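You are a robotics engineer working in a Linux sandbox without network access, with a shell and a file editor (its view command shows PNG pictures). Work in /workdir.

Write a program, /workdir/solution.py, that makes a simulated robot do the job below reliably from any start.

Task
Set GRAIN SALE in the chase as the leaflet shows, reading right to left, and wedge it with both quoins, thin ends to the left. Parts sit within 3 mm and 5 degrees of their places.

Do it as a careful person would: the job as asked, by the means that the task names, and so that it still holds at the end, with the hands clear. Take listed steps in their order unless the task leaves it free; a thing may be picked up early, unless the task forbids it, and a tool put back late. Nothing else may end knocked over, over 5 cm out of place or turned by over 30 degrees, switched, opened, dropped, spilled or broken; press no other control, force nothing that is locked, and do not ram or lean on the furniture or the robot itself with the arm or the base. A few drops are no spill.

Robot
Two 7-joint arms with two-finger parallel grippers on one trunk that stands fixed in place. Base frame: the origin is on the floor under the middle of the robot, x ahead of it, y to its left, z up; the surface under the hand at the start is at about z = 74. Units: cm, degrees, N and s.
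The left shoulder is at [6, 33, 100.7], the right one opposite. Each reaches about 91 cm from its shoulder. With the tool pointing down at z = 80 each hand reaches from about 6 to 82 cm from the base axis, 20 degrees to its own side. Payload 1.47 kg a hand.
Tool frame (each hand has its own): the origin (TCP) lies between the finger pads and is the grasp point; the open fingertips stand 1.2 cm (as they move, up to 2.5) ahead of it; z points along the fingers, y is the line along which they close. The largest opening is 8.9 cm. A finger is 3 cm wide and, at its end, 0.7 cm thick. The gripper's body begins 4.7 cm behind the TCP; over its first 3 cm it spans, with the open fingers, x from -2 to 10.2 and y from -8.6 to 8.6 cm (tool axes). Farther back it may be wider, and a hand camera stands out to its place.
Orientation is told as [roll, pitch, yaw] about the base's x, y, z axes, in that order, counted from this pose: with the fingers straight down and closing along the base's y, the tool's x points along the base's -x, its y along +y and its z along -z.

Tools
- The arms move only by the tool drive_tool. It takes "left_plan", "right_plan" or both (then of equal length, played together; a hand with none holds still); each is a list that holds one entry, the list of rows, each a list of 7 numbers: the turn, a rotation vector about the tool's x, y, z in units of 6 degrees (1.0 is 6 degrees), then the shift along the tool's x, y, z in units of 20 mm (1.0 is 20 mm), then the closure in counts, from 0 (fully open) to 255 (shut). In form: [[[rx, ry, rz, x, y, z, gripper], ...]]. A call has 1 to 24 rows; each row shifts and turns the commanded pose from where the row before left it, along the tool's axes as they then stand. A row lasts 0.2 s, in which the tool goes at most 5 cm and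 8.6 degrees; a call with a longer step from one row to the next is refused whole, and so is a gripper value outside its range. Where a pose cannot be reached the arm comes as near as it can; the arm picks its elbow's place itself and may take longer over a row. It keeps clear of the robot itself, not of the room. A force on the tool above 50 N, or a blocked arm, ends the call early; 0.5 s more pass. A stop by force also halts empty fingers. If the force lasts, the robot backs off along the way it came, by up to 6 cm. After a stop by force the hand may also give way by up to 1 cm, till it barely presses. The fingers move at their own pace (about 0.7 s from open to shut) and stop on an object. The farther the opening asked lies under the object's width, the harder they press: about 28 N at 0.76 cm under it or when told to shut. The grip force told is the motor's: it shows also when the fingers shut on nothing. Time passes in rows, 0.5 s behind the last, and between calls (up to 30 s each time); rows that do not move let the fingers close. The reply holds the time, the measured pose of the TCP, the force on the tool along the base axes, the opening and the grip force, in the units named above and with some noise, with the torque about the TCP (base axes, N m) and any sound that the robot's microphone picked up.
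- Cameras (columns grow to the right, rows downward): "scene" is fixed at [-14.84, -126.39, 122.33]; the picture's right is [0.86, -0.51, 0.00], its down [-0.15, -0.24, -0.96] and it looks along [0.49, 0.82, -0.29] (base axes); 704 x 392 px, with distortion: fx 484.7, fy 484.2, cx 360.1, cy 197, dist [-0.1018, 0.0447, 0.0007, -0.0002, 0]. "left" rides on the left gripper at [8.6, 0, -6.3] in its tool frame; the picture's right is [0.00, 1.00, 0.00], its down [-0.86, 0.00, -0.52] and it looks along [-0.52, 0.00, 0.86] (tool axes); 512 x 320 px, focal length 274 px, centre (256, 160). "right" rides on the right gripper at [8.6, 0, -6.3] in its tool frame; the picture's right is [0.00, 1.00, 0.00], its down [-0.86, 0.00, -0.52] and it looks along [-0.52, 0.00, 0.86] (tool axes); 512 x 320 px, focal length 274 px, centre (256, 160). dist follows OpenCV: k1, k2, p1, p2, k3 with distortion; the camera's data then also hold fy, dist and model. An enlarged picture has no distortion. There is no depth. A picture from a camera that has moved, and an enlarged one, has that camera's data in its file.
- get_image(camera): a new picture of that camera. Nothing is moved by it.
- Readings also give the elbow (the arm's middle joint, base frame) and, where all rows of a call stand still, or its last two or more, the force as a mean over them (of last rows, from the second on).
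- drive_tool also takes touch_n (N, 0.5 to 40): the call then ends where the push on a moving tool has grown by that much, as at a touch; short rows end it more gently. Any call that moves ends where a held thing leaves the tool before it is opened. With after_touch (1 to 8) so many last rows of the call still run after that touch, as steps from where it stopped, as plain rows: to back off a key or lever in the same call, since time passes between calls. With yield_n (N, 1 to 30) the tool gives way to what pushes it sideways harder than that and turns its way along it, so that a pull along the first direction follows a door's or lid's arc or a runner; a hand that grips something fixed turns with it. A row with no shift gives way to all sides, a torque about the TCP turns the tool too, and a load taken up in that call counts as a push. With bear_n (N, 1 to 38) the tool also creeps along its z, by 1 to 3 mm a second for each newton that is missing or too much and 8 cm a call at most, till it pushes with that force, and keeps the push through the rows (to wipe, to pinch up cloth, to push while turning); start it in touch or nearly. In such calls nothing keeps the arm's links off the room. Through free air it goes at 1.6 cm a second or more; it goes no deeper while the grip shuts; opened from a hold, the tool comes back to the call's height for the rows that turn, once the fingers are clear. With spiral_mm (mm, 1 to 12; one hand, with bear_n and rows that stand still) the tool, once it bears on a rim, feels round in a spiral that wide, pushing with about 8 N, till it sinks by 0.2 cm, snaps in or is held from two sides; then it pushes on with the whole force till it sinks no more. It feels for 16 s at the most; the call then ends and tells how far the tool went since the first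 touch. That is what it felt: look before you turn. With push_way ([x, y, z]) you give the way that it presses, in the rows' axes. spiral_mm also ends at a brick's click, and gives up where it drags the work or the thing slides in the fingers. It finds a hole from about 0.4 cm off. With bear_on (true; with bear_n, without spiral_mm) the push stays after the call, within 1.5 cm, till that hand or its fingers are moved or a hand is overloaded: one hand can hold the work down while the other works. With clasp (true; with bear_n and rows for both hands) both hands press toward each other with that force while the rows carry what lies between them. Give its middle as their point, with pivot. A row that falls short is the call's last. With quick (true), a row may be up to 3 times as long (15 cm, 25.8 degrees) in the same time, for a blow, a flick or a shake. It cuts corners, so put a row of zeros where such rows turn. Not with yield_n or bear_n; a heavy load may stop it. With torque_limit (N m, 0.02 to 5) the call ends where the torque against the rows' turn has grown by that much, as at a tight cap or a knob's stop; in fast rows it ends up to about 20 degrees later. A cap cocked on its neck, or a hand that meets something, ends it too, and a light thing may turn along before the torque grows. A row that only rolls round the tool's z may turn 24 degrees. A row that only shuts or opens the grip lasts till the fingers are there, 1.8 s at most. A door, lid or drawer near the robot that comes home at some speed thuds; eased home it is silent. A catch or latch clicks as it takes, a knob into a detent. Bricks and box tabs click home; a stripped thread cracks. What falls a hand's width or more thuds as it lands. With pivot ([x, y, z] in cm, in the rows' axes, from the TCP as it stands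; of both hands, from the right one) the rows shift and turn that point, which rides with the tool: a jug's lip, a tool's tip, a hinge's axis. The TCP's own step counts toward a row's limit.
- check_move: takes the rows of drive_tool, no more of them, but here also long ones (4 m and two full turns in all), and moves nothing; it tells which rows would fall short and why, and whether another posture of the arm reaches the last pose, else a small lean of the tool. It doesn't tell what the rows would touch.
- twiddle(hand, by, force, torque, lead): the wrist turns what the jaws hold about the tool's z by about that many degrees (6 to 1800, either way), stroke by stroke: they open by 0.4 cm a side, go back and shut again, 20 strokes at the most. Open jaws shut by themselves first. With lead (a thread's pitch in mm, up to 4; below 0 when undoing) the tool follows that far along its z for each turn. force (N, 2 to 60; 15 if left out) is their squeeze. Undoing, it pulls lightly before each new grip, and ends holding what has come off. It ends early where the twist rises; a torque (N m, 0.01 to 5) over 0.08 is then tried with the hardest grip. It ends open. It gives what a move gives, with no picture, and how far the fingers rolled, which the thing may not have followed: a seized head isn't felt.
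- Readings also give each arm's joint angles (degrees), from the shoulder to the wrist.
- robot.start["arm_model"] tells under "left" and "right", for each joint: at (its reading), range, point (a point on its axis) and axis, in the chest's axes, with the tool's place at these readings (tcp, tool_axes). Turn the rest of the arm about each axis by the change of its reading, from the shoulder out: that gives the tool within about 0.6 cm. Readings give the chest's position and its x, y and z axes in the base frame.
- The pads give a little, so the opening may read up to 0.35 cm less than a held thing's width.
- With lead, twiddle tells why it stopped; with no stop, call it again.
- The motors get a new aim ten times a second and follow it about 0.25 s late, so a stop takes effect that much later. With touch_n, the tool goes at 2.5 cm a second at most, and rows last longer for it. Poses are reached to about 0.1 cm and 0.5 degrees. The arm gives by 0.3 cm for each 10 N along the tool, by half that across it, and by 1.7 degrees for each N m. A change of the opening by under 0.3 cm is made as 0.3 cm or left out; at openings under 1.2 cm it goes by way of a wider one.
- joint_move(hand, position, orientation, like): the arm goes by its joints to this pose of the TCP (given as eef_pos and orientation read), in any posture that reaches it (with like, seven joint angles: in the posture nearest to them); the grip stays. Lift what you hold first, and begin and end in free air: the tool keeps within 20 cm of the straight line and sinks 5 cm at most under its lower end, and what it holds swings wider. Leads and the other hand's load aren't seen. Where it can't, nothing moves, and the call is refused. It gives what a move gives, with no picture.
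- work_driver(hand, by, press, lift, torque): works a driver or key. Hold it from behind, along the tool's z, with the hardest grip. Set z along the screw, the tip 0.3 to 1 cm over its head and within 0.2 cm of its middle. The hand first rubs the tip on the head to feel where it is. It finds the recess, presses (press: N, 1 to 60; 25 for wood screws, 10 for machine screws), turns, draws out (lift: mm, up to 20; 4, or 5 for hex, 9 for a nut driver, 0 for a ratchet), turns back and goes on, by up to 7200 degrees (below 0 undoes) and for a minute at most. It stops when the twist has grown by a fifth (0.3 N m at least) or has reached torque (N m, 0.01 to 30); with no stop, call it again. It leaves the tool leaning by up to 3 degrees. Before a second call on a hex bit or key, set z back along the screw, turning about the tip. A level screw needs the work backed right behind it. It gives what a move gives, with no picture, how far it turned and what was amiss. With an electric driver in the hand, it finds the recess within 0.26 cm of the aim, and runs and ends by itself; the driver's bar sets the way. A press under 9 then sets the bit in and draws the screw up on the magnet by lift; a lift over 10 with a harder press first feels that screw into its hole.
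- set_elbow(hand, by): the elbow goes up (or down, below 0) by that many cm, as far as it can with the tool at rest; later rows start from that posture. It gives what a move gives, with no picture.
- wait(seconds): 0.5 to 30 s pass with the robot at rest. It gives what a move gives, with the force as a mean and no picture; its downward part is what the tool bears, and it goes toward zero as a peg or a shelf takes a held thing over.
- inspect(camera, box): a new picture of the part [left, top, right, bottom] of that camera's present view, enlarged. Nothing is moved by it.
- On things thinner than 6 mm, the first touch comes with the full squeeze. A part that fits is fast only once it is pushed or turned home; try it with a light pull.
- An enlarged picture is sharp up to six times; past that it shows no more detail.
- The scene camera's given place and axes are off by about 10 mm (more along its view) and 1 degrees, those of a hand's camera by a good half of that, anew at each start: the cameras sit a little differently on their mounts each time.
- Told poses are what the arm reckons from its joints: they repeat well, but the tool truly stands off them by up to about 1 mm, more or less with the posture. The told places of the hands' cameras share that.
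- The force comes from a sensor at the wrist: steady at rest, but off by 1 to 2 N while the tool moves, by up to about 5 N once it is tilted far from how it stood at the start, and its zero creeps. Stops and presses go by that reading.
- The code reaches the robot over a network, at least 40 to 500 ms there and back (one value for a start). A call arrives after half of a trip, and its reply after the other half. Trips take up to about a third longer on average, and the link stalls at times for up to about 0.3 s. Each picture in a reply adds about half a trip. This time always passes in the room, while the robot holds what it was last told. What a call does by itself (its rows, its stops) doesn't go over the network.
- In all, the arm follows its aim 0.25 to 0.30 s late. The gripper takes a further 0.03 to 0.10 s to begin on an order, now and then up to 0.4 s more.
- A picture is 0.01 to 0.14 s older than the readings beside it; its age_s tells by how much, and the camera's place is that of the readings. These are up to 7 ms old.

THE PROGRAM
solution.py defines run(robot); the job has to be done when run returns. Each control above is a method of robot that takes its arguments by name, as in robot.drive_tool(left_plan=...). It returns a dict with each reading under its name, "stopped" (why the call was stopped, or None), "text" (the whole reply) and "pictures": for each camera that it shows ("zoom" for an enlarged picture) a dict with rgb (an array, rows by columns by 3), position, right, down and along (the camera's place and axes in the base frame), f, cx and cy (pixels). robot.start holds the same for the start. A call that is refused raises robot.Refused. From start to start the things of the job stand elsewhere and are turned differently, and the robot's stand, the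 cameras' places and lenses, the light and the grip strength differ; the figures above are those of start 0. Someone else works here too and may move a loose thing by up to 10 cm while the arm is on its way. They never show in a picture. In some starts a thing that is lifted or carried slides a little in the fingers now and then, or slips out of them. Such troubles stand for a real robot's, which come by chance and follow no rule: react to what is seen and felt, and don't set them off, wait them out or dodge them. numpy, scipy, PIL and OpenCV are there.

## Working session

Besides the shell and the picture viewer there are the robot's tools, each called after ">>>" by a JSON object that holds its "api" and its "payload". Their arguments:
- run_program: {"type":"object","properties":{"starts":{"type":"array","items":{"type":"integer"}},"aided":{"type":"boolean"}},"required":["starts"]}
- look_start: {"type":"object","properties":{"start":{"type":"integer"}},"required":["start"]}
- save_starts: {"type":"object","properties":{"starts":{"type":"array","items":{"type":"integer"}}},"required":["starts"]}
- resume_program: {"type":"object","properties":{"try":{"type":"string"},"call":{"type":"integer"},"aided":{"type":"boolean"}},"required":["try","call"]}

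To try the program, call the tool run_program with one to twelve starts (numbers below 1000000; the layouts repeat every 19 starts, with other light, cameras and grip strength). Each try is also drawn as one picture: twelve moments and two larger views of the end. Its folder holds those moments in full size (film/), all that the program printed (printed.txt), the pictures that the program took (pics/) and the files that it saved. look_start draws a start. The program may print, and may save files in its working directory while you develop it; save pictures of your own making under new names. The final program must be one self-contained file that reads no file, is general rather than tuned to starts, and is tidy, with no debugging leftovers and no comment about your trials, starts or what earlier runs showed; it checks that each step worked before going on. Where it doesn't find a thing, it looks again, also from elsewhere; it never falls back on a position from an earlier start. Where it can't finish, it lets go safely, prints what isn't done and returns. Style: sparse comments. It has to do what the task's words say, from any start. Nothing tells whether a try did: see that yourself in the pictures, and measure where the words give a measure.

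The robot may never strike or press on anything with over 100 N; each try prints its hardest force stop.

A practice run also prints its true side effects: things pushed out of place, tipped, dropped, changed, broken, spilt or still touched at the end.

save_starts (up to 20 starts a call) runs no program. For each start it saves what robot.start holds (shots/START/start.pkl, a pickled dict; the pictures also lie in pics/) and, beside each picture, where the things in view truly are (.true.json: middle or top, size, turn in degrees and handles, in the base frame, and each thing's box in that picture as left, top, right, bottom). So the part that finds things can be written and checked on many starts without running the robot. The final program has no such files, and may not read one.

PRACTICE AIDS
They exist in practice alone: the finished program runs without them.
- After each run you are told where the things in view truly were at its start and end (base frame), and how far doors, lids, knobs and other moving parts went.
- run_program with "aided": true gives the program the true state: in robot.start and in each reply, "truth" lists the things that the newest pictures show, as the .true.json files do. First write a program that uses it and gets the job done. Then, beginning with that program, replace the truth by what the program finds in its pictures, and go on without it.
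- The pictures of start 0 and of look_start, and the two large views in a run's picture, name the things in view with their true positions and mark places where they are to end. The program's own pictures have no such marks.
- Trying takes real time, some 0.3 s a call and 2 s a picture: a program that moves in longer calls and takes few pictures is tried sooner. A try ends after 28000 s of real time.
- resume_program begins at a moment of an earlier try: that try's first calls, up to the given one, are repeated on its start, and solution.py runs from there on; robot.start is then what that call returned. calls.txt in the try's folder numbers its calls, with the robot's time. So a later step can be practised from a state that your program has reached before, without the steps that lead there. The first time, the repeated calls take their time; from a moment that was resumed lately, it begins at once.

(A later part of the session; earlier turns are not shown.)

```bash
    looks = face_match(view, name, pose) if name in FACES else colour_match(view, colours, name, pose)
    return Part(name, pose, (found + looks) / 2 * min(1.0, count / 30))


'''+s[b:]
s=s.replace('''    return mask[top].mean() - mask[margin].sum() / max(margin.sum(), 1) if top.any() else 0.0
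''','''    rows, columns = np.nonzero(top)
    seen = view.sees(view.on_plane(np.c_[columns, rows], pose[2, 3] + shape.height))
    return mask[top][seen].mean() - mask[margin].sum() / max(margin.sum(), 1) if seen.any() else 0.0
''')
open('/workdir/dev/s3_find.py','w').write(s)
E
cat > dev/s6_job.py <<'E'
CARRY = 3.7      # height of a carried part's underside, and of the tips between pushes
SLACK = 0.55     # how far the fingers open to let go


class Step:
    """A part's place in the chase, and how it is held and brought there.

    grip: the middle between the fingertips, in the part's frame. yaw: the hand's, on the part.
    entry: where the part is let down, counted from its place.
    """

    def __init__(self, name, place, method, entry, grip, width, yaw=0.0):
        self.name, self.method, self.width = name, method, width
        self.shape, self.place = SHAPES[name], flat(*place, FLOOR)
        self.entry = shifted(self.place, (*entry, 0))
        self.grasps = [grasp(grip, width, yaw + flip) for flip in (0, 180)]


def grasp(tips, width, yaw, tilt=0.0, roll=0.0):
    """The tool's pose for the middle of its fingertips to be at `tips`."""
    return tool_pose(tips, yaw, tilt, roll) @ rigid((0, 0, -tip_length(width)))


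def row(names, y):
    """Left to right; the fingers keep off the left neighbour, and the last part's off the wall."""
    x, steps = 1.7 - INNER_X, []
    for name in names:
        width, last = SHAPES[name].size[0], len(steps) == len(names) - 1
        tips = 0.85 if last and name == "quad" else 0.7
        steps.append(Step(name, (x + width / 2 + 0.02, y), "drop" if last else "slide", (0.5, -1.9),
                          (max(1.8 - width / 2, 0), 0, tips), 5.0))
        x += width + 0.02
    return steps


def leaflet_steps():
    """The parts in the leaflet's order."""
    return [
        Step("long stick", (0, 7.35), "slant", (0, -1.7), (0, 0, 0.6), 1.7),
        Step("short stick", (-7.9, 1.15), "slide", (1.7, -0.6), (0, 0, 0.6), 1.7, 90),
        *row("NIARG", 4.0),
        Step("rule", (0.85, 1.1), "slant", (0, -1.9), (0, 0, 0.7), 0.8),
        *row(["quad", *"ELAS", "quad"], -1.8),
        Step("foot stick", (0, -5.5), "slant", (0, -1.0), (-1.2, 0.3, 0.85), 1.85, 2.3),
        Step("red quoin", (-4.2, -7.255), "wedge", (6.5, 0.3), (0, -1.15, 1.42), 4.0, 90),
        Step("green quoin", (3.6, -6.945), "wedge", (2.85, 0.18), (0, -0.9, 1.42), 4.0, 90),
    ]


def finger_prints(tool, opening):
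    """The room that each finger takes near the table."""
    return [moved(tool, [(x, side * (opening / 2 + y), z) for x in (-1.7, 1.7) for y in (0, 1.5)
                         for z in (0, 2.4)]) for side in (1, -1)]


def offset(pose, place):
    """Distance and angle from a place to a pose."""
    change = np.linalg.inv(place) @ pose
    return np.linalg.norm(change[:3, 3]), np.linalg.norm(turn_of(change))


def orientations(part):
    return [part.pose @ flat(0, 0, 0, yaw) for yaw in (0, 180)[:1 + (part.name in SYMMETRIC)]]


class Job:
    def __init__(self, robot):
        self.arms = [Arm(robot, "left"), Arm(robot, "right")]
        self.busy = list(self.arms)
        self.bench = self.chase = None
        self.loose, self.placed = [], []

    # Moving about

    def park(self, arm):
        arm.travel(tool_pose((30, arm.side * 48, 104), arm.side * 90), self.bench)
        self.busy.remove(arm)

    def go(self, arm, tool, load=np.zeros((0, 3))):
        for other in [other for other in self.busy if other is not arm]:
            self.park(other)
        self.busy = [arm]
        arm.travel(tool, self.bench, load)

    def effort(self, arm, tools):
        """How awkward some poses are for an arm; infinite where one cannot be taken."""
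        worst = 0.0
        for tool in tools:
            room = self.bench.clearance(moved(tool, HAND)) if self.bench else 50
            joints = arm.posture(tool) if room > 0.3 and arm.side * tool[1, 3] > -28 else None
            if joints is None or joints[3] < 27 or abs(joints[6]) > 171:
                return np.inf
            worst = max(worst, max(50 - joints[3], 0) / 5 + max(joints[3] - 168, 0) / 2
                        + max(3 - room, 0) * 2)
        return worst

    def handy(self, choices):
        """The easiest of some (arm, poses) choices."""
        costs = [self.effort(arm, tools) + 3 * (arm not in self.busy)
                 + abs(arm.twist(tools[0]) - arm.twist(arm.aim)) / 100 for arm, tools in choices]
        if not np.isfinite(min(costs)):
            raise Failed("it is out of reach")
        return choices[int(np.argmin(costs))]

    # Seeing

    def things(self, without=None):
        parts = [part for part in self.loose if part is not without]
        parts += [Part(part.name, self.chase @ part.pose) for part in self.placed if part is not without]
        return parts

    def hiders(self, without=None, chase=True):
        parts = self.things(without) + [Part("chase", self.chase)] * chase
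        return [(part.shape, part.pose) for part in parts]

    def overview(self, arm, x=60, z=110, ys=(50, 30, 10)):
        views = []
        for y in ys:
            self.go(arm, tool_pose((x, arm.side * y, z), arm.side * 90, 31))
            if arm.grip != OPEN:
                arm.move(arm.aim, OPEN)
            views.append(arm.look())
        return views

    def prepare(self):
        views = {arm: self.overview(arm) for arm in self.arms}
        every = [view for arm in self.arms for view in views[arm]]
        self.bench, self.chase = Bench(every), find_chase(every)
        if self.chase is None:
            self.seek_chase()
        for arm in self.arms[::-1]:
            self.tune(arm, views[arm])
        self.bench = Bench(every)
        self.take_stock(every)

    def seek_chase(self):
        for x, z in ((55, 108), (46, 104)):
            for arm in sorted(self.arms, key=lambda arm: arm not in self.busy):
                chase = find_chase(self.overview(arm, x, z, (2, 16)))
                if chase is not None:
                    self.chase = chase
                    return
        raise Failed("the chase is not to be seen")

    def tune(self, arm, earlier):
        """Finds the height of the chase's floor by touch, and the camera's mount by sight."""
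        away = self.chase[:2, 3] - arm.shoulder[:2]
        middle = arm.shoulder[:2] + unit(away) * min(np.linalg.norm(away) - 3, 63)
        views = []
        for twist, aside, z in ((-140, 0, 93), (-50, 9, 95), (-50, -9, 95), (40, 0, 93),
                                (130, 0, 93), (130, 0, 86)):
            tool = tool_pose((*middle, z), arm.bearing(self.chase[:3, 3]) + arm.side * (twist + 180))
            tool = tool @ rigid((0, aside, 0))
            tools = [shifted(tool, (*-unit(away) * back, 0)) for back in (0, 4, 8, 12)]
            for tool in [tool for tool in tools if self.effort(arm, [tool]) < 4][:1]:
                self.go(arm, tool)
                views.append(arm.look())
        edges = moved(self.chase, SHAPES["chase"].samples[:, :3])
        near = [view for view in views + earlier if view.sees(edges).mean() > 0.4]
        mount, self.chase, found = calibrate(near, self.chase)
        if found < 0.55:
            raise Failed("the chase did not show clearly")
        arm.mount = mount
        for view in earlier:
            view.pose = view.tool @ mount

    def scan(self, view):
        """The parts that a view shows on the table."""
        skip = self.bench.off_table(view) | cover(view, moved(self.chase, SHAPES["chase"].corners))
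        return find_parts(view, TABLE, skip, [(SHAPES["chase"], self.chase)])

    def take_stock(self, views):
        self.loose = distinct([part for view in views for part in self.scan(view)])

    def follow_chase(self, view, held=()):
        """Corrects the chase's pose; false where it is not where it was."""
        pose, found, count = fit([view], SHAPES["chase"], self.chase, ways(0.5, 0.5, about_z=1.5),
                                 self.hiders(chase=False) + list(held))
        if found > 0.5 and count > 50:
            self.chase = pose
        return found > 0.5 and count > 50

    def spot(self, arm, part):
        """Takes a close look at a part; false where it is not there."""
        view = arm.look()
        colours, others = Colours(view), self.hiders(part)
        if part.name in ("N", "red quoin", "green quoin") and judge(
                view, colours, part.name, part.pose, others).score > 0.6:
            x, y = view.project(moved(part.pose, [(0, 0, 1.5)]))[0].clip((96, 60), (416, 260))
            view = arm.look([int(x) - 96, int(y) - 60, int(x) + 96, int(y) + 60])
            colours = Colours(view)
        yaws = (0,) if part.name in SYMMETRIC else (0, 180)
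        best = max((judge(view, colours, part.name, part.pose @ flat(0, 0, 0, yaw), others)
                    for yaw in yaws), key=lambda found: found.score)
        if best.score > 0.65:
            part.pose = best.pose
        return best.score > 0.65

    # Fetching

    def approach(self, arm, tool):
        """Where the hand looks from before it grasps at `tool`."""
        return shifted(tool, (*unit(arm.shoulder - tool[:3, 3])[:2], 8))

    def taking(self, arm, part, tool, width):
        if any(overlap(finger, other.footprint()) > 0 for finger in finger_prints(tool, width + 1)
               for other in self.things(part) + [Part("chase", self.chase)]):
            return np.inf
        return self.effort(arm, [tool, shifted(tool, (0, 0, CARRY)), self.approach(arm, tool)])

    def setting(self, step):
        """The arms and grasps that can bring a part to its place, each with its effort."""
        poses = [step.entry, shifted(step.entry, (0, 0, CARRY - FLOOR))]
        poses += [step.place] * (step.method == "wedge")
        choices = [(self.effort(arm, [self.chase @ pose @ hold for pose in poses]), arm, hold)
                   for arm in self.arms for hold in step.grasps]
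        return [choice for choice in choices if np.isfinite(choice[0])]

    def direct(self, step, part, settings, pose=None):
        """The best (cost, arm, pose, grasp) to bring a part straight to its place."""
        best = (np.inf, None, None, None)
        for cost, arm, hold in settings:
            for lying in orientations(part if pose is None else Part(part.name, pose)):
                turn = abs(arm.twist(lying @ hold) - arm.twist(self.chase @ step.entry @ hold))
                total = cost + self.taking(arm, part, lying @ hold, step.width) + turn / 100
                best = min(best, (total + 1.5 * (arm not in self.busy), arm, lying, hold),
                           key=lambda choice: choice[0])
        return best

    def any_grasps(self, part):
        """(arm, grasp, width) for every way to get hold of a part, the plainest first."""
        size, middle = part.shape.size, part.shape.outline.mean(0)
        ways_round = [(yaw, size[0] if yaw % 180 else size[1]) for yaw in (0, 90, 180, 270)]
        leans = [(tilt, roll) for tilt in range(0, 50, 8) for roll in (0, 12, -12, 24, -24)]
        for tilt, roll in sorted(leans + [(-10, 0), (-18, 0)], key=lambda v: abs(v[0]) + 2.5 * abs(v[1])):
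            for yaw, width in ways_round:
                if part.name == "foot stick" and width < 6:
                    yaw, width = yaw + 2.3, 1.8
                height = 0.4 + (1.5 * np.sin(np.radians(abs(tilt)))
                                + (width / 2 + 1) * np.sin(np.radians(abs(roll))))
                if width < 6 and height < part.shape.height - 0.1:
                    for arm in self.arms:
                        yield arm, grasp((*middle, height), width, yaw, tilt, roll), width

    def free_places(self, part):
        """Poses on the table with room round them, the nearest first."""
        others = [other.footprint() for other in self.things(part) + [Part("chase", self.chase)]]
        points = grid(np.arange(32, 74, 3), np.arange(-54, 55, 3), TABLE)
        points = points[np.argsort(np.linalg.norm(points - part.pose[:3, 3], axis=1)
                                   + 0.7 * np.linalg.norm(points - self.chase[:3, 3], axis=1))]
        for point in points:
            for yaw in range(0, 360, 45) if self.bench.inset(point) > 3 else ():
                pose = flat(*point, yaw_of(part.pose) + yaw)
                room = Part(part.name, pose).footprint(1.5)
                if (min(map(self.bench.inset, room)) > 0 and self.bench.clearance(room) > 0
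                        and not any(overlap(room, other) > 0 for other in others)):
                    yield pose

    def staging(self, step, part, settings, arm, hold, width):
        """A free pose where this grasp can set a part down, and from which it can go on."""
        for pose in self.free_places(part):
            if np.linalg.norm((pose @ hold)[:2, 3] - arm.shoulder[:2]) < 70 + abs(attitude(hold)[1]) / 4 \
                    and any(np.linalg.norm(pose[:2, 3] - other.shoulder[:2]) < 67 for _, other, _ in settings) \
                    and self.taking(arm, part, pose @ hold, width) < 2 \
                    and self.direct(step, part, settings, pose)[0] < min(s[0] for s in settings) + 6:
                return pose
        return None

    def plan(self, step, part):
        """(arm, grasp, width, stage): stage is where to set the part down first, or None."""
        settings = self.setting(step)
        if not settings:
            raise Failed("its place is out of reach")
        cost, arm, pose, hold = self.direct(step, part, settings)
        if cost < min(choice[0] for choice in settings) + 9:
            return arm, np.linalg.inv(part.pose) @ pose @ hold, step.width, None, hold
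        for limit in (3, 20):
            for arm, hold, width in self.any_grasps(part):
                if self.taking(arm, part, part.pose @ hold, width) < limit:
                    stage = self.staging(step, part, settings, arm, hold, width)
                    if stage is not None:
                        return arm, hold, width, stage, hold
        raise Failed("it is out of reach")

    def choose(self, step):
        for x, z in ((60, 110), (50, 104), (None, None)):
            parts = [part for part in self.loose if part.name == step.name]
            if parts:
                settings = self.setting(step)
                return min(parts, key=lambda part: self.direct(step, part, settings)[0])
            if x:
                arms = sorted(self.arms, key=lambda arm: arm not in self.busy)
                self.take_stock([view for arm in arms for view in self.overview(arm, x, z)])
        raise Failed("it is not to be seen")

    def take(self, arm, part, tool, width):
        arm.move(shifted(tool, (0, 0, part.shape.height + 0.4)), min(width + 1.2, OPEN))
        arm.lower(tool)
        arm.close_on(width)
        arm.move(shifted(tool, (0, 0, CARRY)), step=1.0)

    def fetch(self, step):
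        """Ends with the part in a hand that can set it; returns part, arm and grasp."""
        for _ in range(8):
            part = self.choose(step)
            arm, hold, width, stage, held = self.plan(step, part)
            before = part.pose
            self.go(arm, self.approach(arm, part.pose @ hold))
            if arm.grip != OPEN:
                arm.move(arm.aim, OPEN)
            if not self.spot(arm, part):
                self.loose.remove(part)
                continue
            distance, angle = offset(part.pose, before)
            if distance > 1.0 or angle > 8:
                continue
            self.take(arm, part, part.pose @ hold, width)
            if stage is None:
                return part, arm, held
            self.put_down(arm, part, hold, stage)
        raise Failed("it could not be got hold of")

    def put_down(self, arm, part, hold, pose):
        self.go(arm, shifted(pose @ hold, (0, 0, CARRY)), moved(np.linalg.inv(hold), part.shape.corners))
        arm.feel(shifted(pose @ hold, (0, 0, -0.15)), 4, 0.5)
        arm.move(arm.aim, arm.held_width + 1.2)
        part.pose = pose
        arm.move(shifted(arm.aim, (0, 0, 7)))

    # Setting

    def along(self, arm, x=0.0, y=0.0, z=0.0):
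        """The hand's aim, shifted along the chase's axes."""
        return shifted(arm.aim, self.chase[:3, :3] @ (x, y, z))

    def check_hold(self, arm, step, hold):
        """Looks at the chase and at the part in the hand; returns the grasp as it is."""
        view = arm.look()
        pose = view.tool @ np.linalg.inv(hold)
        if not self.follow_chase(view, [(step.shape, pose)]):
            raise Failed("the chase has moved")
        across = abs(hold[0, 1]) < 0.5
        pitch = 8 if step.shape.size.max() < 6 else 4
        slides = ways(0.8, 0, 0.5, 0, pitch) if across else ways(0, 0.8, 0.5, pitch)
        seen, found, _ = fit([view], step.shape, pose, slides)
        level = ways(0.3, 0.15, about_z=1.5) if across else ways(0.15, 0.3, about_z=1.5)
        pose, found_level, _ = fit([view], step.shape, pose, level)
        self.note("hold", step.name, np.linalg.inv(view.tool @ np.linalg.inv(hold)) @ seen, found,
                  np.linalg.inv(view.tool @ np.linalg.inv(hold)) @ pose, found_level)
        return np.linalg.inv(pose) @ view.tool

    def slide_in(self, arm, step, hold):
        """Lets a part down beside its neighbour and slides it over until they touch."""
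        way = np.array([0, 1.0, 0] if step.name == "short stick" else [-1.0, 0, 0])
        entry, bottom = step.entry, FLOOR + 0.12
        if step.method == "drop":
            bottom = WALL + 0.17
        arm.move(self.chase @ shifted(entry, (0, 0, CARRY - FLOOR - 0.4)) @ hold)
        arm.lower(self.chase @ shifted(entry, (0, 0, bottom - FLOOR)) @ hold)
        self.touch(arm, step, hold, way, np.abs((step.entry - step.place)[:3, 3] @ way))
        if step.method == "drop":
            tips = hold[2, 3] - tip_length(step.width)
            down = max(FLOOR + 0.1, WALL + 0.2 - tips) if step.name == "quad" else FLOOR + 0.1
            arm.move(self.along(arm, 0.06))
            arm.lower(self.along(arm, z=down - bottom), 4)

    def touch(self, arm, step, hold, way, gap):
        start = arm.aim
        touched = arm.feel(self.along(arm, *way * (gap + 0.45)), 3, 0.9)
        travelled = offset(arm.aim, start)[0]
        self.note("touch", step.name, touched, round(travelled - gap, 2))
        if not touched or abs(travelled - gap) > 0.35:
            raise Failed("it did not meet its neighbour")

    def slant_in(self, arm, step, hold):
        """Puts a long part's left end against the wall, then lets the right end down."""
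        half, slant = step.shape.size[0] / 2, 3.2
        tips = hold[2, 3] - tip_length(step.width)
        high = WALL + 0.3 - 2 * half * np.sin(np.radians(slant))
        low = FLOOR + (1.72 - tips if step.name == "foot stick" else 0.1)
        lift = max(low - high - half * np.sin(np.radians(slant)), 0)
        end = step.entry @ flat(0.45 - half, 0, high + lift - FLOOR)
        tool = self.chase @ end @ rigid(turn=(0, -slant, 0)) @ flat(half, 0, 0) @ hold
        arm.move(shifted(tool, (0, 0, 1.8)))
        arm.lower(tool)
        self.touch(arm, step, hold, np.array([-1.0, 0, 0]), 0.47)
        end = np.linalg.inv(self.chase) @ arm.aim @ np.linalg.inv(hold) @ flat(-half, 0, 0)
        level = flat(end[0, 3] - 0.08 + half, step.entry[1, 3], low)
        if arm.feel(self.chase @ level @ hold, 6, 3):
            raise Failed("its right end caught on the wall")

    def wedge_in(self, arm, step, hold):
        """Lets a quoin down where the gap is wide; the right finger then drives it left."""
        arm.move(self.chase @ shifted(step.entry, (0, 0, CARRY - FLOOR - 0.4)) @ hold)
        arm.lower(self.chase @ shifted(step.entry, (0, 0, 0.08)) @ hold)
        arm.move(arm.aim, step.width + 0.8)
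        spare = (arm.read("gripper_width") - step.width) / 2
        sink = tip_length(step.width) - tip_length(step.width + 0.8)
        goal = self.chase @ shifted(step.place, (-spare, 0.02, 0.08 - sink)) @ hold
        touched = arm.feel(goal, 4, 1.5)
        self.note("wedge", step.name, touched, round(offset(arm.aim, goal)[0], 2))

    def push(self, tips, way, length, force=4.0, edgewise=False, skim=False):
        """Pushes with the shut fingers from `tips` along `way`, both in the chase's frame."""
        yaw = np.degrees(np.arctan2(way[1], way[0])) + (0 if edgewise else 90)
        choices = []
        for arm in self.arms:
            for flip in (0, 180):
                tool = self.chase @ grasp(tips, 0, yaw + flip)
                end = shifted(tool, self.chase[:3, :3] @ np.r_[way, 0] * length)
                choices.append((arm, [shifted(tool, (0, 0, CARRY - tips[2])), tool, end]))
        arm, (above, tool, end) = self.handy(choices)
        if arm not in self.busy or offset(above, arm.aim)[1] > 20 or offset(above, arm.aim)[0] > 12:
            self.go(arm, above)
        arm.move(above, 0)
        if skim:
            if not arm.feel(shifted(tool, (0, 0, WALL - 0.25 - tips[2])), 3, 0.6):
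                raise Failed("the wall was not felt")
            rise = arm.aim[2, 3] + 0.08 - tool[2, 3]
            self.note("skim", round(rise + tips[2] - WALL - 0.08, 2))
            tool, end = shifted(tool, (0, 0, rise)), shifted(end, (0, 0, rise))
            arm.move(tool)
        else:
            arm.lower(tool)
        touched = arm.feel(end, force, 1.0)
        self.note("push", touched, round(offset(arm.aim, end)[0], 2))
        arm.move(self.along(arm, *-0.3 * np.array(way)))
        arm.move(shifted(arm.aim, (0, 0, CARRY - tips[2])))

    def push_home(self, step):
        x, y = step.entry[:2, 3]
        home_x, home_y = step.place[:2, 3]
        width, length = step.shape.size
        gap, up = home_y - y + 0.5, (0, 1)
        if step.name == "short stick":
            self.push((x + width / 2 + 1.7, home_y, FLOOR + 0.95), (-1, 0), x - home_x + 1.56)
        elif step.name == "long stick":
            self.push((home_x, y - length / 2 - 1.7, FLOOR + 0.95), up, gap + 1.06)
        elif step.name == "rule":
            self.push((home_x, y - length / 2 - 2.0, FLOOR + 0.3), up, gap + 0.5, edgewise=True)
        elif step.name == "foot stick":
            self.push((3.0, -INNER_Y - 0.2, WALL + 0.1), up, 2.0, skim=True)
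        elif step.name == "quad":
            self.push((home_x - width / 2 + 1.8, -INNER_Y - 0.2, WALL + 0.1), up, 3.96, skim=True)
        else:
            self.push((home_x + max(1.75 - width / 2, 0), y - length / 2 - 1.3, FLOOR + 1.65), up, gap + 0.66)

    def inspect(self, step):
        """Looks at a part in the chase; returns its pose there."""
        x, y = step.place[:2, 3]
        choices = [(arm, [self.chase @ tool_pose((x * share, y * share, 11), yaw)])
                   for arm in self.arms for yaw in range(0, 360, 90) for share in (1, 0.6)]
        arm, (tool,) = self.handy(choices)
        if arm in self.busy and offset(tool, arm.aim)[1] < 20:
            arm.move(tool, OPEN)
        else:
            self.go(arm, tool)
            arm.move(tool, OPEN)
        view = arm.look()
        self.follow_chase(view, [(step.shape, self.chase @ step.place)])
        pose, found, count = fit([view], step.shape, self.chase @ step.place,
                                 ways(0.5, 0.5, about_z=3), self.hiders())
        pose = np.linalg.inv(self.chase) @ pose
        self.note("seen", step.name, np.linalg.inv(step.place) @ pose, found, count)
        return pose

    def carry_out(self, step):
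        part, arm, hold = self.fetch(step)
        self.loose.remove(part)
        self.go(arm, self.chase @ shifted(step.entry, (0, 0, CARRY - FLOOR)) @ hold,
                moved(np.linalg.inv(hold), step.shape.corners))
        hold = self.check_hold(arm, step, hold)
        {"slant": self.slant_in, "wedge": self.wedge_in}.get(step.method, self.slide_in)(arm, step, hold)
        if arm.held_width:
            arm.move(arm.aim, step.width + SLACK)
        arm.move(shifted(arm.aim, (0, 0, TABLE + CARRY + 2.44 - arm.aim[2, 3])), step=1.0)
        if step.method != "wedge":
            self.push_home(step)
        self.placed.append(Part(step.name, self.inspect(step)))

    def note(self, *what):
        pass


def run(robot):
    job = Job(robot)
    job.prepare()
    for step in leaflet_steps():
        job.carry_out(step)
    for arm in list(job.busy):
        job.park(arm)
E
cat > dev/z_dev.py <<'E'


# ---- development hooks ----
import pickle, traceback
np.set_printoptions(precision=2, suppress=True, linewidth=170)
LOG, NOTES = [], []
def _fmt(v):
    if isinstance(v, np.ndarray) and v.shape == (4, 4): return f"{v[:3, 3]}{np.round(turn_of(v), 1)}"
    if isinstance(v, (float, np.floating)): return f"{v:.2f}"
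    return str(v)
def _note(self, *what):
    t = max(a.reading["time"] for a in self.arms)
    NOTES.append(f"{t:6.1f} p{len(LOG)} " + " ".join(map(_fmt, what)))
Job.note = _note
_look = Arm.look
def _look2(self, part=None):
    class R:
        def __getattr__(s, k):
            def f(**kw):
                r = getattr(robot0, k)(**kw); s.pic = dict(list(r["pictures"].values())[0]); return r
            return f
    robot0, self.robot = self.robot, R()
    try: v = _look(self, part); p = self.robot.pic
    finally: self.robot = robot0
    m = self.measured()
    p.update(tag=traceback.extract_stack(limit=2)[0].name, hand=self.name, tcp=m[:3, 3], R=m[:3, :3], w=self.read("gripper_width"), mount=self.mount, chase=JOB.chase, t=self.reading["time"],
             loose=[(q.name, q.pose) for q in JOB.loose], placed=[(q.name, q.pose) for q in JOB.placed])
    LOG.append(p); return v
Arm.look = _look2
_init = Job.__init__
def _init2(self, robot):
    global JOB; JOB = self; _init(self, robot)
Job.__init__ = _init2
def _wrap(cls, name, show):
    f = getattr(cls, name)
    def g(self, *a, **k):
        try: r = f(self, *a, **k)
        except Failed as e:
            JOB.note("FAILED in", name, e); raise
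        s = show(self, a, r)
        if s: JOB.note(name, *s)
        return r
    setattr(cls, name, g)
_wrap(Job, "take_stock", lambda s, a, r: [f"{p.name}:{p.score:.2f}@{p.pose[0,3]:.0f},{p.pose[1,3]:.0f}" for p in s.loose])
_wrap(Job, "tune", lambda s, a, r: [a[0].name, s.chase, a[0].height_error])
_wrap(Job, "plan", lambda s, a, r: [a[0].name, a[1].pose[:2, 3], r[0].name, attitude(r[1]).round(), None if r[3] is None else r[3][:2, 3]])
_wrap(Job, "spot", lambda s, a, r: [] if r else ["missing"])
_wrap(Arm, "close_on", lambda s, a, r: [a[0], s.held_width])
_wrap(Arm, "settle", lambda s, a, r: [])
_run = run
def run(robot):
    try: _run(robot)
    except Exception:
        NOTES.append(traceback.format_exc()[-700:]); NOTES.append(max((a.reading for a in JOB.arms), key=lambda r: r["time"])["text"][:900])
    open("notes.txt", "w").write("\n".join(NOTES) + "\n")
    pickle.dump((LOG, None), open("log.pkl", "wb"))
    print(len(JOB.placed), "placed", sum("FAILED" in n for n in NOTES), "failures")
E
cat > dev/build.sh <<'E'
cd /workdir; cat dev/s1_model.py dev/s2_view.py dev/s3_find.py dev/s4_arm.py dev/s5_drive.py dev/s6_job.py > solution.py
if [ "$1" != final ]; then cat dev/z_dev.py >> solution.py; fi
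python3 -c "import ast;ast.parse(open('/workdir/solution.py').read())"; wc -l solution.py
E
sed -i 's/self.read("joint angles")/self.read("joint angles")/' dev/s5_drive.py; sh dev/build.sh
cat > dev/t7.py <<'E'
import sys,json,time,pickle
src=''.join(open(f'dev/{f}.py').read() for f in 's1_model s2_view s3_find s4_arm s5_drive s6_job'.split()); exec(src)
np.set_printoptions(precision=1,suppress=True,linewidth=170)
NAME={'steel chase':'chase','long furniture stick':'long stick','short furniture stick':'short stick','brass rule':'rule','blank quad':'quad','tapered foot stick':'foot stick'}
def kind(n): return NAME.get(n) or (n.split()[1].upper() if 'letter' in n else n)
class Rb:
    class Refused(Exception): pass
    def joint_move(s,hand,position,orientation,like):
        s.n+=1
        return {**s.start,hand+'_eef_pos':position,hand+'_orientation':orientation,hand+'_joint angles':like,'stopped':None}
for s in map(int,sys.argv[1:]):
    r=Rb(); r.n=0; r.start=pickle.load(open(f'shots/{s}/start.pkl','rb'))
    th=[]
    for c in ['scene','left','right']:
        for t in json.load(open(f'shots/{s}/pics/000_{c}.true.json'))['things']:
            if not any(u['centre']==t['centre'] for u in th): th.append(t)
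    j=Job(r); P=[Part(kind(t['name']),flat(*t['centre'][:2],74,t['yaw'])) for t in th if kind(t['name']) in SHAPES]
    j.chase=P[0].pose; j.loose=P[1:]
    B=Bench.__new__(Bench); B.outline=cv2.convexHull(np.float32(box(min(p.footprint()[:,0].min() for p in P)-1,95,-62,66)))
    ext=moved(j.chase,SHAPES['chase'].corners)[:,0].max()
    fx=max([ext+4]+[p.footprint()[:,0].max()+2 for p in P if abs(p.pose[1,3]-j.chase[1,3])<19])
    B.leaflet=flat(fx,j.chase[1,3],74); B.half=21.3; j.bench=B
    out=[];t0=time.time()
    for st in leaflet_steps():
        parts=[p for p in j.loose if p.name==st.name]
        if not parts:
            out.append(f'{st.name[:3]}:?{len(j.setting(st))}'); continue
        part=j.choose(st)
        try:
            for k in range(3):
                arm,hold,w,stage,held=j.plan(st,part); n0=r.n
                j.go(arm,j.approach(arm,part.pose@hold))
                tool=shifted(part.pose@hold,(0,0,CARRY)); arm.jump(tool,arm.posture(tool)); n0=r.n
                dest=stage@hold if stage is not None else j.chase@shifted(st.entry,(0,0,-FLOOR))@held
                j.go(arm,shifted(dest,(0,0,CARRY)),moved(np.linalg.inv(hold),part.shape.corners))
                if stage is None: break
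                out.append(f'[{st.name[:5]} relay {arm.name[0]} {attitude(hold)[1:]} {part.pose[:2,3]}->{stage[:2,3]}]'); part.pose=stage
            out.append(f'{st.name[:3]}:{arm.name[0]}{r.n-n0}')
        except Failed as e: out.append(f'<<{st.name} {e}>>')
        j.loose.remove(part)
    print(s,f'{time.time()-t0:.0f}s',' '.join(out))
E
python3 dev/t7.py 0 1 2 3 4 5 6 7 8 9 10 11 12 13 14 15 16 17 18
```

```text
1358 solution.py
0 2s lon:r1 <<short stick it is out of reach>> N:r1 I:l1 A:l4 R:l1 G:l1 rul:r1 qua:r1 E:l1 L:l1 A:l1 S:l1 qua:r4 foo:r1 red:?4 gre:?4
1 3s lon:r4 sho:l1 N:l1 [I relay l [8. 0.] [80.6 32.6]->[71. 24.]] I:l1 A:l1 [R relay l [0. 0.] [50.6 41.9]->[53. 12.]] R:r1 G:r1 [rule relay r [ 40. -12.] [ 89.5 -32.7]->[ 71. -24.]] rul:r1 qua:r1 E:l1 [L relay l [ 40. -12.] [89.1 25.6]->[71. 18.]] L:l1 A:l1 S:l1 qua:r1 foo:r1 red:?4 gre:?4
2 2s lon:r1 sho:l1 N:l4 I:l1 A:l1 R:l1 [G relay l [32.  0.] [66.9 33.3]->[62. 30.]] G:l1 rul:r1 qua:r1 [E relay r [-10.   0.] [64.1 11.1]->[62.  6.]] E:r1 L:l1 A:l1 S:l1 qua:r1 foo:r1 red:?3 gre:?3
3 2s lon:r4 sho:r1 N:l1 I:l1 [A relay l [0. 0.] [61.4 14.4]->[53. 12.]] A:r1 [R relay l [0. 0.] [72.2 21.1]->[53.  9.]] R:r1 [G relay l [8. 0.] [80.4 28.2]->[53.  9.]] G:r1 rul:r2 qua:r1 E:r1 L:r1 A:l1 S:l1 qua:r1 foo:r1 red:?4 gre:?4
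4 3s lon:r2 sho:l4 N:l1 I:l1 A:l1 [R relay l [  8. -24.] [82.8 25.4]->[71. 18.]] R:l1 G:l1 rul:r1 qua:r1 E:r1 L:l2 A:l1 S:l1 qua:r1 foo:r1 red:?4 gre:?4
5 2s lon:r1 sho:l4 N:l1 I:l1 A:l1 R:l1 G:l1 rul:r1 qua:r1 E:l1 L:l1 A:l4 S:l1 qua:l1 foo:l1 red:?4 gre:?4
6 2s lon:r1 sho:l1 N:l1 I:l1 A:l1 R:l2 G:r1 rul:r1 qua:r1 E:l1 L:l1 [A relay l [8. 0.] [77.7 47.8]->[71. 42.]] A:l1 S:l1 qua:l1 foo:l1 red:?4 gre:?4
7 2s lon:r4 sho:l1 N:l4 I:l1 A:l1 R:l1 G:l4 rul:r1 qua:r1 E:r1 L:r1 A:l1 S:l1 qua:r4 foo:r1 red:?4 gre:?4
8 3s lon:r1 sho:l1 N:l1 I:l1 A:l1 <<R it is out of reach>> G:l1 rul:r4 qua:r1 E:l4 [L relay l [48.  0.] [63.4 14.4]->[56. 12.]] L:l1 A:l1 S:l1 qua:l1 foo:r1 red:?4 gre:?4
9 3s [long  relay r [-10.   0.] [ 80.7 -28.1]->[ 71. -24.]] lon:r4 sho:l4 N:l1 [I relay l [-18.   0.] [84.3 39.1]->[71. 27.]] I:l1 A:l1 R:l1 G:l2 rul:r1 qua:r1 E:l1 L:l1 A:l1 S:l1 qua:l1 foo:l1 red:?4 gre:?4
10 2s lon:r4 sho:l1 N:l1 I:l1 A:l1 R:l1 G:l1 rul:l1 qua:r1 E:r1 L:l1 A:l1 S:l1 [quad relay r [0. 0.] [39.9 15.9]->[38. 15.]] qua:r1 foo:r1 red:?4 gre:?4
11 2s lon:r1 sho:l1 N:l1 I:l1 A:l1 R:l1 G:l1 rul:r1 [quad relay r [0. 0.] [ 60.6 -25.9]->[59. -6.]] qua:l1 E:l1 L:l4 A:l1 S:l1 qua:r1 foo:l1 red:?2 gre:?2
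12 3s lon:r4 sho:l1 N:l1 I:l1 A:r1 [R relay l [0. 0.] [75.3 24.4]->[59.  6.]] R:r1 [G relay l [0. 0.] [57.7 33.3]->[59.  6.]] G:r1 rul:r1 qua:r1 E:l1 L:l1 A:l1 S:r1 qua:r1 foo:r1 red:?4 gre:?4
13 2s lon:r1 sho:l1 N:l1 I:l1 A:l3 R:l1 G:l1 rul:l1 qua:r4 E:l1 L:l1 A:l1 S:l1 [quad relay l [24.  0.] [ 69.3 -17.2]->[ 68. -12.]] qua:r1 foo:r1 red:?4 gre:?4
14 2s <<long stick it is out of reach>> sho:l1 N:l1 I:l1 A:l1 R:l1 G:l1 rul:l1 qua:l1 E:l1 L:l1 A:l1 S:l3 qua:l1 foo:l1 red:?4 gre:?4
15 1s lon:r2 sho:l1 N:l1 I:l1 A:l1 [R relay l [16.  0.] [76.6 61.4]->[71. 48.]] R:l1 G:l1 [rule relay r [0. 0.] [ 73.6 -11.1]->[62. -3.]] rul:l1 qua:l1 E:l1 L:l1 A:l1 [S relay l [8. 0.] [77.5 53.9]->[71. 48.]] S:l1 qua:l1 foo:l1 red:?1 gre:?1
16 1s lon:r4 sho:l1 N:l1 I:l1 A:l1 R:l1 G:l1 rul:r1 qua:r1 E:r1 L:l1 A:l1 S:l1 qua:l1 foo:r1 red:?4 gre:?4
17 2s [long  relay r [-18.   0.] [ 81.7 -27.4]->[ 71. -24.]] lon:r1 [short relay l [-18.   0.] [83.4 37.9]->[71. 18.]] sho:l1 N:r1 I:l1 A:l1 R:l1 G:l1 rul:r1 qua:r1 E:l1 L:l1 A:l1 [S relay l [-10.   0.] [77.7 56.3]->[71. 48.]] S:l1 [quad relay r [0. 0.] [ 73.1 -16.8]->[ 71. -18.]] qua:r1 foo:r1 red:?4 gre:?4
18 2s lon:r1 [short relay l [24.  0.] [84.1 50.4]->[71. 48.]] sho:l1 [N relay l [ 0. 24.] [85.9 29.7]->[65. 30.]] N:l1 I:l1 A:l1 R:l1 G:l1 rul:r1 qua:r1 E:l1 L:l1 A:l1 S:l1 [quad relay r [16.  0.] [ 73.7 -14. ]->[68. -9.]] qua:r1 foo:r1 red:?3 gre:?3
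```

>>> {"api": "run_program", "payload": {"starts": [5,14,17]}}

```text
start 5: the program ran to its end; ended at 258 s after 135 calls; force stops 0; side effects: none; picture: runs/009_start5/film.png
truly, at the start (base frame, cm): steel chase middle [58.7, 3.0, 75.0], turned -90.0 degrees; long furniture stick middle [56.0, -17.4, 74.8], turned -118.0 degrees; short furniture stick middle [76.2, 40.2, 74.8], turned -118.0 degrees; brass rule middle [65.9, -18.2, 75.2], turned -107.0 degrees; wooden g letter middle [53.3, 18.4, 75.2], turned -38.0 degrees; wooden r letter middle [65.2, 23.7, 75.2], turned 32.0 degrees; wooden a letter middle [41.7, 13.4, 75.2], turned 85.0 degrees; wooden i letter middle [54.3, 26.5, 75.2], turned -76.0 degrees; wooden n letter middle [46.1, 23.8, 75.2], turned 0.0 degrees; blank quad middle [39.7, -23.0, 74.8], turned 79.0 degrees; wooden s letter middle [42.8, -6.4, 75.2], turned 138.0 degrees; wooden a letter middle [70.4, 32.4, 75.2], turned 165.0 degrees; wooden l letter middle [49.7, 33.8, 75.2], turned 30.0 degrees; wooden e letter middle [62.1, 35.7, 75.2], turned -48.0 degrees; blank quad middle [67.9, -36.8, 74.8], turned 42.0 degrees; tapered foot stick middle [46.4, -21.1, 74.8], turned 89.0 degrees
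truly, at the end (base frame, cm): steel chase middle [58.7, 3.0, 75.0], turned -90.0 degrees; long furniture stick middle [66.0, 3.0, 75.5], turned -90.0 degrees; short furniture stick middle [59.8, 10.9, 75.5], turned -90.0 degrees; brass rule middle [65.9, -18.2, 75.2], turned -107.0 degrees; wooden g letter middle [53.3, 18.4, 75.2], turned -38.0 degrees; wooden r letter middle [65.2, 23.7, 75.2], turned 32.0 degrees; wooden a letter middle [41.7, 13.4, 75.2], turned 85.0 degrees; wooden i letter middle [62.7, 5.4, 75.9], turned -90.0 degrees; wooden n letter middle [62.7, 8.1, 75.9], turned -90.0 degrees; blank quad middle [39.7, -23.0, 74.8], turned 79.0 degrees; wooden s letter middle [42.8, -6.4, 75.2], turned 138.0 degrees; wooden a letter middle [58.6, 17.9, 75.2], turned 177.0 degrees; wooden l letter middle [49.7, 33.8, 75.2], turned 30.0 degrees; wooden e letter middle [62.1, 35.7, 75.2], turned -48.0 degrees; tapered foot stick middle [46.4, -21.1, 74.8], turned 89.0 degrees; red quoin middle [54.4, -34.8, 75.0], turned 5.0 degrees
4 placed 1 failures

start 14: the program ran to its end; ended at 219 s after 114 calls; force stops 0; side effects: fm i03 is still touched; picture: runs/009_start14/film.png
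truly, at the start (base frame, cm): steel chase middle [48.8, 2.0, 75.0], turned -90.0 degrees; long furniture stick middle [61.1, -16.3, 74.8], turned 91.0 degrees; short furniture stick middle [48.9, 40.0, 74.8], turned 25.0 degrees; brass rule middle [53.6, -19.3, 75.2], turned -120.0 degrees; wooden g letter middle [54.3, 20.6, 75.2], turned 159.0 degrees; wooden r letter middle [33.3, 40.0, 75.2], turned 53.0 degrees; wooden a letter middle [33.5, -7.4, 75.2], turned 176.0 degrees; wooden i letter middle [30.7, 9.6, 75.2], turned 126.0 degrees; wooden n letter middle [41.5, 45.3, 75.2], turned -12.0 degrees; blank quad middle [35.9, 3.3, 74.8], turned 0.0 degrees; wooden s letter middle [60.2, 44.7, 75.2], turned 86.0 degrees; wooden a letter middle [35.5, 33.6, 75.2], turned 96.0 degrees; wooden l letter middle [30.9, 20.3, 75.2], turned -29.0 degrees; wooden e letter middle [49.6, 28.4, 75.2], turned 122.0 degrees; blank quad middle [30.6, 0.5, 74.8], turned 85.0 degrees; tapered foot stick middle [37.7, -24.7, 74.8], turned -44.0 degrees
truly, at the end (base frame, cm): steel chase middle [48.8, 2.0, 75.0], turned -90.0 degrees; long furniture stick middle [56.1, 2.0, 75.5], turned 90.0 degrees; short furniture stick middle [49.9, 9.9, 75.5], turned -90.0 degrees; brass rule middle [53.6, -19.3, 75.2], turned -120.0 degrees; wooden g letter middle [54.3, 20.6, 75.2], turned 159.0 degrees; wooden r letter middle [33.3, 40.0, 75.2], turned 53.0 degrees; wooden a letter middle [33.5, -7.4, 75.2], turned 176.0 degrees; wooden i letter middle [50.9, 4.4, 76.0], turned 89.0 degrees; wooden n letter middle [52.8, 7.1, 75.9], turned -91.0 degrees; blank quad middle [35.9, 3.3, 74.8], turned 0.0 degrees; wooden s letter middle [60.2, 44.7, 75.2], turned 86.0 degrees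; wooden a letter middle [35.5, 33.6, 75.2], turned 96.0 degrees; wooden l letter middle [30.9, 20.3, 75.2], turned -29.0 degrees; wooden e letter middle [49.6, 28.4, 75.2], turned 122.0 degrees; blank quad middle [30.6, 0.5, 74.8], turned 85.0 degrees; tapered foot stick middle [37.7, -24.7, 74.8], turned -44.0 degrees
3 placed 0 failures

start 17: the program ran to its end; ended at 679 s after 417 calls; force stops 0; side effects: fm foot is still touched; picture: runs/009_start17/film.png
truly, at the start (base frame, cm): steel chase middle [52.7, 1.0, 75.0], turned -10.0 degrees; long furniture stick middle [81.7, -27.4, 74.8], turned 59.0 degrees; short furniture stick middle [83.4, 37.9, 74.8], turned -128.0 degrees; brass rule middle [51.0, -23.5, 75.2], turned -5.0 degrees; wooden g letter middle [70.1, 31.6, 75.2], turned 171.0 degrees; wooden r letter middle [65.9, 44.0, 75.2], turned -170.0 degrees; wooden a letter middle [53.5, 33.9, 75.2], turned 71.0 degrees; wooden i letter middle [46.2, 33.7, 75.2], turned 6.0 degrees; wooden n letter middle [69.7, -4.8, 75.2], turned 75.0 degrees; blank quad middle [73.1, -16.8, 74.8], turned -87.0 degrees; wooden s letter middle [77.7, 56.3, 75.2], turned 82.0 degrees; wooden a letter middle [49.7, 25.9, 75.2], turned 18.0 degrees; wooden l letter middle [67.1, 24.1, 75.2], turned -121.0 degrees; wooden e letter middle [55.8, 43.6, 75.2], turned 18.0 degrees; blank quad middle [64.8, -43.1, 74.8], turned 106.0 degrees; tapered foot stick middle [48.8, -37.0, 74.8], turned 104.0 degrees
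truly, at the end (base frame, cm): steel chase middle [52.7, 1.0, 75.0], turned -10.0 degrees; long furniture stick middle [54.0, 8.2, 75.5], turned -10.0 degrees; short furniture stick middle [45.1, 3.5, 75.5], turned 170.0 degrees; brass rule middle [53.7, 1.9, 75.9], turned -10.0 degrees; wooden g letter middle [60.2, 3.6, 75.9], turned -10.0 degrees; wooden r letter middle [56.9, 4.3, 75.9], turned -10.0 degrees; wooden a letter middle [54.2, -1.9, 75.9], turned -10.0 degrees; wooden i letter middle [51.0, 5.3, 75.9], turned -10.0 degrees; wooden n letter middle [48.4, 5.8, 75.9], turned -10.0 degrees; blank quad middle [59.9, -2.2, 75.5], turned -10.0 degrees; wooden s letter middle [57.5, -1.8, 75.9], turned -10.0 degrees; wooden a letter middle [53.6, 4.9, 75.9], turned -10.0 degrees; wooden l letter middle [51.0, -1.8, 75.9], turned -10.0 degrees; wooden e letter middle [48.6, -0.1, 75.9], turned -10.0 degrees; blank quad middle [46.3, 0.3, 75.5], turned 170.0 degrees; tapered foot stick middle [52.1, -5.6, 77.6], turned -10.0 degrees
14 placed 0 failures
```

```bash
cd /workdir; cut -c1-260 runs/009_start17/notes.txt | grep -v '^left_\|^right_\|^chest'; tail -32 runs/009_start5/notes.txt | cut -c1-200| grep -v '^left_\|^right_\|^chest'; tail -32 runs/009_start14/notes.txt | cut -c1-200| grep -v '^left_\|^right_\|^chest'
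```

```text
  31.5 p12 tune right [52.8   0.96 74.  ][  0.    0.  -10.5] 0.00
  52.8 p18 tune left [52.69  0.97 74.  ][  0.    0.  -10.4] 0.00
  52.8 p18 take_stock A:0.94@54,34 A:0.92@50,26 L:0.92@67,24 S:0.91@78,56 R:0.90@66,44 G:0.90@70,32 E:0.89@56,44 N:0.87@70,-5 I:0.85@46,34 foot stick:0.99@49,-37 short stick:0.97@83,38 long stick:0.96@82,-27 quad:0.92@65,-43 green quoin:0.90@69,-23 quad:0.90@7
  52.8 p18 plan long stick [ 81.82 -27.49] right [180.  16.   0.] [ 65. -12.]
  71.3 p19 close_on 1.70 1.68
  88.8 p19 plan long stick [ 65. -12.] right [180.   0.   0.] None
  96.9 p20 close_on 1.70 1.68
 100.0 p21 hold long stick [0.24 0.   0.21][ 0.   1.3 -0. ] 0.70 [0.26 0.05 0.  ][ 0.  -0.  -0.2] 0.83
 105.5 p21 touch long stick True -0.27
 119.0 p21 push True 0.55
 121.8 p22 seen long stick [ 0.03 -0.02  0.  ][0. 0. 0.] 0.88 207
 121.8 p22 plan short stick [83.41 37.9 ] left [270.  24.   0.] [68. 18.]
 135.7 p23 close_on 1.70 1.72
 149.6 p23 plan short stick [68. 18.] left [90.  0.  0.] None
 163.3 p24 close_on 1.70 1.68
 166.5 p25 hold short stick [-0.   -0.11 -0.1 ][-0.5 -0.  -0. ] 0.88 [ 0.02 -0.05  0.  ][0.  0.  0.2] 0.88
 172.8 p25 touch short stick True -0.03
 183.5 p25 push True 0.49
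 186.2 p26 seen short stick [0.   0.01 0.  ][0.  0.  0.2] 0.85 125
 186.2 p26 plan N [69.74 -4.7 ] right [180.   0.   0.] None
 201.5 p28 close_on 5.00 5.00
 205.7 p29 hold N [-0.12  0.   -0.13][-0.  -0.1  0. ] 0.70 [ 0.01 -0.01  0.  ][-0.  -0.  -0.2] 0.61
 212.2 p29 touch N True -0.03
 221.3 p29 push True 0.52
 224.2 p30 seen N [-0.02 -0.03  0.  ][0.  0.  0.1] 0.77 225
 224.2 p30 plan I [46.24 33.71] left [180.   0.   0.] None
 237.1 p31 close_on 5.00 5.00
 240.0 p32 hold I [ 0.67 -0.    0.79][-0.  8. -0.] 0.53 [0.03 0.01 0.  ][-0.  -0.  -0.6] 0.50
 246.5 p32 touch I True 0.02
 255.8 p32 push True 0.37
 258.6 p33 seen I [ 0.04 -0.05  0.  ][0. 0. 0.] 0.74 144
 258.6 p33 plan A [49.74 25.88] left [-0.  0.  0.] None
 268.1 p34 close_on 5.00 5.00
 270.9 p35 hold A [0.19 0.   0.01][-0.  -8.9 -0. ] 0.61 [-0.02  0.05  0.  ][-0.   0.  -0.1] 0.62
 277.6 p35 touch A True -0.02
 286.9 p35 push True 0.63
 289.8 p36 seen A [ 0.04 -0.01  0.  ][0.  0.  0.2] 0.85 170
 289.8 p36 plan R [65.88 43.99] left [0. 0. 0.] None
 299.1 p37 close_on 5.00 5.00
 304.4 p38 hold R [ 0.22  0.   -0.08][ 0.  -7.2  0. ] 0.57 [0.03 0.03 0.  ][0.  0.  0.4] 0.63
 311.0 p38 touch R True 0.06
 320.6 p38 push True 0.47
 323.4 p39 seen R [-0.03 -0.05  0.  ][0.  0.  0.2] 0.82 168
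 323.4 p39 plan G [70.11 31.64] left [ 0. 16.  0.] [71. 30.]
 335.0 p40 close_on 5.00 5.00
 349.9 p40 plan G [71. 30.] left [0. 0. 0.] None
 357.5 p41 close_on 5.00 5.00
 368.5 p42 hold G [ 0.07  0.   -0.03][ 0.   1.1 -0. ] 0.56 [0.08 0.04 0.  ][ 0.  -0.   0.5] 0.58
 374.7 p42 touch G True 0.18
 387.2 p42 push True 0.47
 390.2 p43 seen G [-0.05 -0.02  0.  ][0.  0.  0.5] 0.78 171
 390.2 p43 plan rule [ 50.96 -23.4 ] right [180.   0.   0.] None
 400.4 p44 close_on 0.80 0.80
 404.1 p45 hold rule [-0.04  0.   -0.15][-0.  2.  0.] 0.42 [ 0.05 -0.07  0.  ][ 0.  -0.  -0.2] 0.66
 411.0 p45 touch rule True -0.01
 427.5 p45 push True 0.50
 430.3 p46 seen rule [-0.03 -0.06  0.  ][ 0.   0.  -0.1] 0.74 165
 430.3 p46 plan quad [ 64.8  -43.11] right [180.   0.   0.] None
 437.9 p47 close_on 5.00 5.00
 441.8 p48 hold quad [ 0.36 -0.   -0.29][-0.  -2.4 -0. ] 0.92 [ 0.12 -0.05 -0.  ][-0.   0.  -0.3] 0.68
 449.0 p48 touch quad True 0.01
 455.8 p48 skim 0.02
 461.4 p48 push True 0.39
 464.2 p49 seen quad [-0.04 -0.03  0.  ][ 0.   0.  -1.8] 0.77 71
 464.2 p49 plan E [55.82 43.65] left [180.   0.   0.] None
 475.1 p50 close_on 5.00 5.00
 478.4 p51 hold E [-0.1   0.   -0.14][-0.   0.3  0. ] 0.62 [ 0.09 -0.06  0.  ][-0.  -0.  -0.1] 0.51
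 484.8 p51 touch E True -0.04
 494.5 p51 push True 0.43
 497.4 p52 seen E [-0.   -0.01  0.  ][0.  0.  0.3] 0.81 179
 497.4 p52 plan L [67.05 24.21] left [180.   0.   0.] None
 506.4 p53 close_on 5.00 5.00
 511.3 p54 hold L [-0.03  0.   -0.02][-0.   0.3  0. ] 0.63 [ 0.01 -0.01  0.  ][ 0.  -0.   0.1] 0.64
 518.2 p54 touch L True 0.17
 525.0 p54 push True 2.01
 528.1 p55 seen L [-0.04 -0.03  0.  ][ 0.   0.  -0.8] 0.54 163
 528.1 p55 plan A [53.52 33.98] left [180.   0.   0.] None
 536.9 p56 close_on 5.00 5.00
 540.7 p57 hold A [-0.07 -0.   -0.1 ][ 0.  -0.4 -0. ] 0.74 [ 0.01 -0.01  0.  ][-0.  -0.   0.1] 0.65
 548.3 p57 touch A True 0.11
 556.0 p57 push True 1.04
 559.0 p58 seen A [-0.08 -0.24  0.  ][ 0.   0.  -0.2] 0.44 213
 559.0 p58 plan S [77.71 56.29] left [270. -10.   0.] [71. 48.]
 572.0 p59 close_on 3.00 3.00
 581.9 p59 plan S [71. 48.] left [-0.  0.  0.] None
 596.7 p60 close_on 5.00 5.00
 602.6 p61 hold S [ 0.07 -0.   -0.11][-0.   0.1 -0. ] 0.66 [-0.04  0.04  0.  ][-0.   0.  -0.2] 0.63
 610.1 p61 touch S True 0.10
 619.4 p61 push True 0.44
 622.6 p62 seen S [ 0.01 -0.02  0.  ][ 0.   0.  -0.3] 0.79 152
 622.6 p62 plan quad [ 73.12 -16.71] right [180.   0.   0.] None
 632.8 p63 close_on 5.00 5.00
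 638.7 p64 hold quad [ 0.24  0.   -0.24][ 0.  -1.6  0. ] 0.90 [-0.04 -0.07  0.  ][ 0.  -0.   0.2] 0.67
 644.9 p64 touch quad True 0.22
 653.8 p64 skim 0.03
 659.4 p64 push True 0.51
 662.1 p65 seen quad [-0.12 -0.    0.  ][ 0.   0.  -0.5] 0.95 33
 662.1 p65 plan foot stick [ 48.77 -36.91] right [182.   0.   0.] None
 670.6 p66 close_on 1.85 1.92
 675.9 p67 hold foot stick [-0.87  0.    0.51][ 0.   0.5 -0. ] 0.88 [-0.09  0.04  0.  ][ 0. -0.  0.] 0.91
Traceback (most recent call last):
  File "solution.py", line 1353, in run
    try: _run(robot)
         ~~~~^^^^^^^
  File "solution.py", line 1299, in run
    job.carry_out(step)
    ~~~~~~~~~~~~~^^^^^^
  File "solution.py", line 1283, in carry_out
    {"slant": self.slant_in, "wedge": self.wedge_in}.get(step.method, self.slide_in)(arm, step, hold)
    ~~~~~~~~~~~~~~~~~~~~~~~~~~~~~~~~~~~~~~~~~~~~~~~~~~~~~~~~~~~~~~~~~~~~~~~~~~~~~~~~^^^^^^^^^^^^^^^^^
  File "solution.py", line 1195, in slant_in
    arm.lower(tool)
    ~~~~~~~~~^^^^^^
  File "solution.py", line 758, in lower
    raise Failed("something was in the way")
<run_path>.Failed: something was in the way

time: 678.6
right joints allow a turn about the tool's z of: [170.0, -250.0]
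stopped in row 6 (right hand): the force on the tool changed by as much as was asked; the commanded pose now lies on the row's line, as 
    self.jump(pose, joints)
    ~~~~~~~~~^^^^^^^^^^^^^^
  File "solution.py", line 775, in jump
    self.settle()
    ~~~~~~~~~~~^^
  File "solution.py", line 1338, in g
    try: r = f(self, *a, **k)
             ~^^^^^^^^^^^^^^^
  File "solution.py", line 717, in settle
    raise Failed("it slipped out of the fingers")
<run_path>.Failed: it slipped out of the fingers

time: 257.6
stopped (left hand): the held thing left the tool; the commanded pose is now the measured one
    job.carry_out(step)
    ~~~~~~~~~~~~~^^^^^^
  File "solution.py", line 1283, in carry_out
    {"slant": self.slant_in, "wedge": self.wedge_in}.get(step.method, self.slide_in)(arm, step, hold)
    ~~~~~~~~~~~~~~~~~~~~~~~~~~~~~~~~~~~~~~~~~~~~~~~~~~~~~~~~~~~~~~~~~~~~~~~~~~~~~~~~^^^^^^^^^^^^^^^^^
  File "solution.py", line 1170, in slide_in
    self.touch(arm, step, hold, way, np.abs((step.entry - step.place)[:3, 3] @ way))
    ~~~~~~~~~~^^^^^^^^^^^^^^^^^^^^^^^^^^^^^^^^^^^^^^^^^^^^^^^^^^^^^^^^^^^^^^^^^^^^^^
  File "solution.py", line 1183, in touch
    raise Failed("it did not meet its neighbour")
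<run_path>.Failed: it did not meet its neighbour

time: 218.6
left joints allow a turn about the tool's z of: [150.0, -270.0]
```

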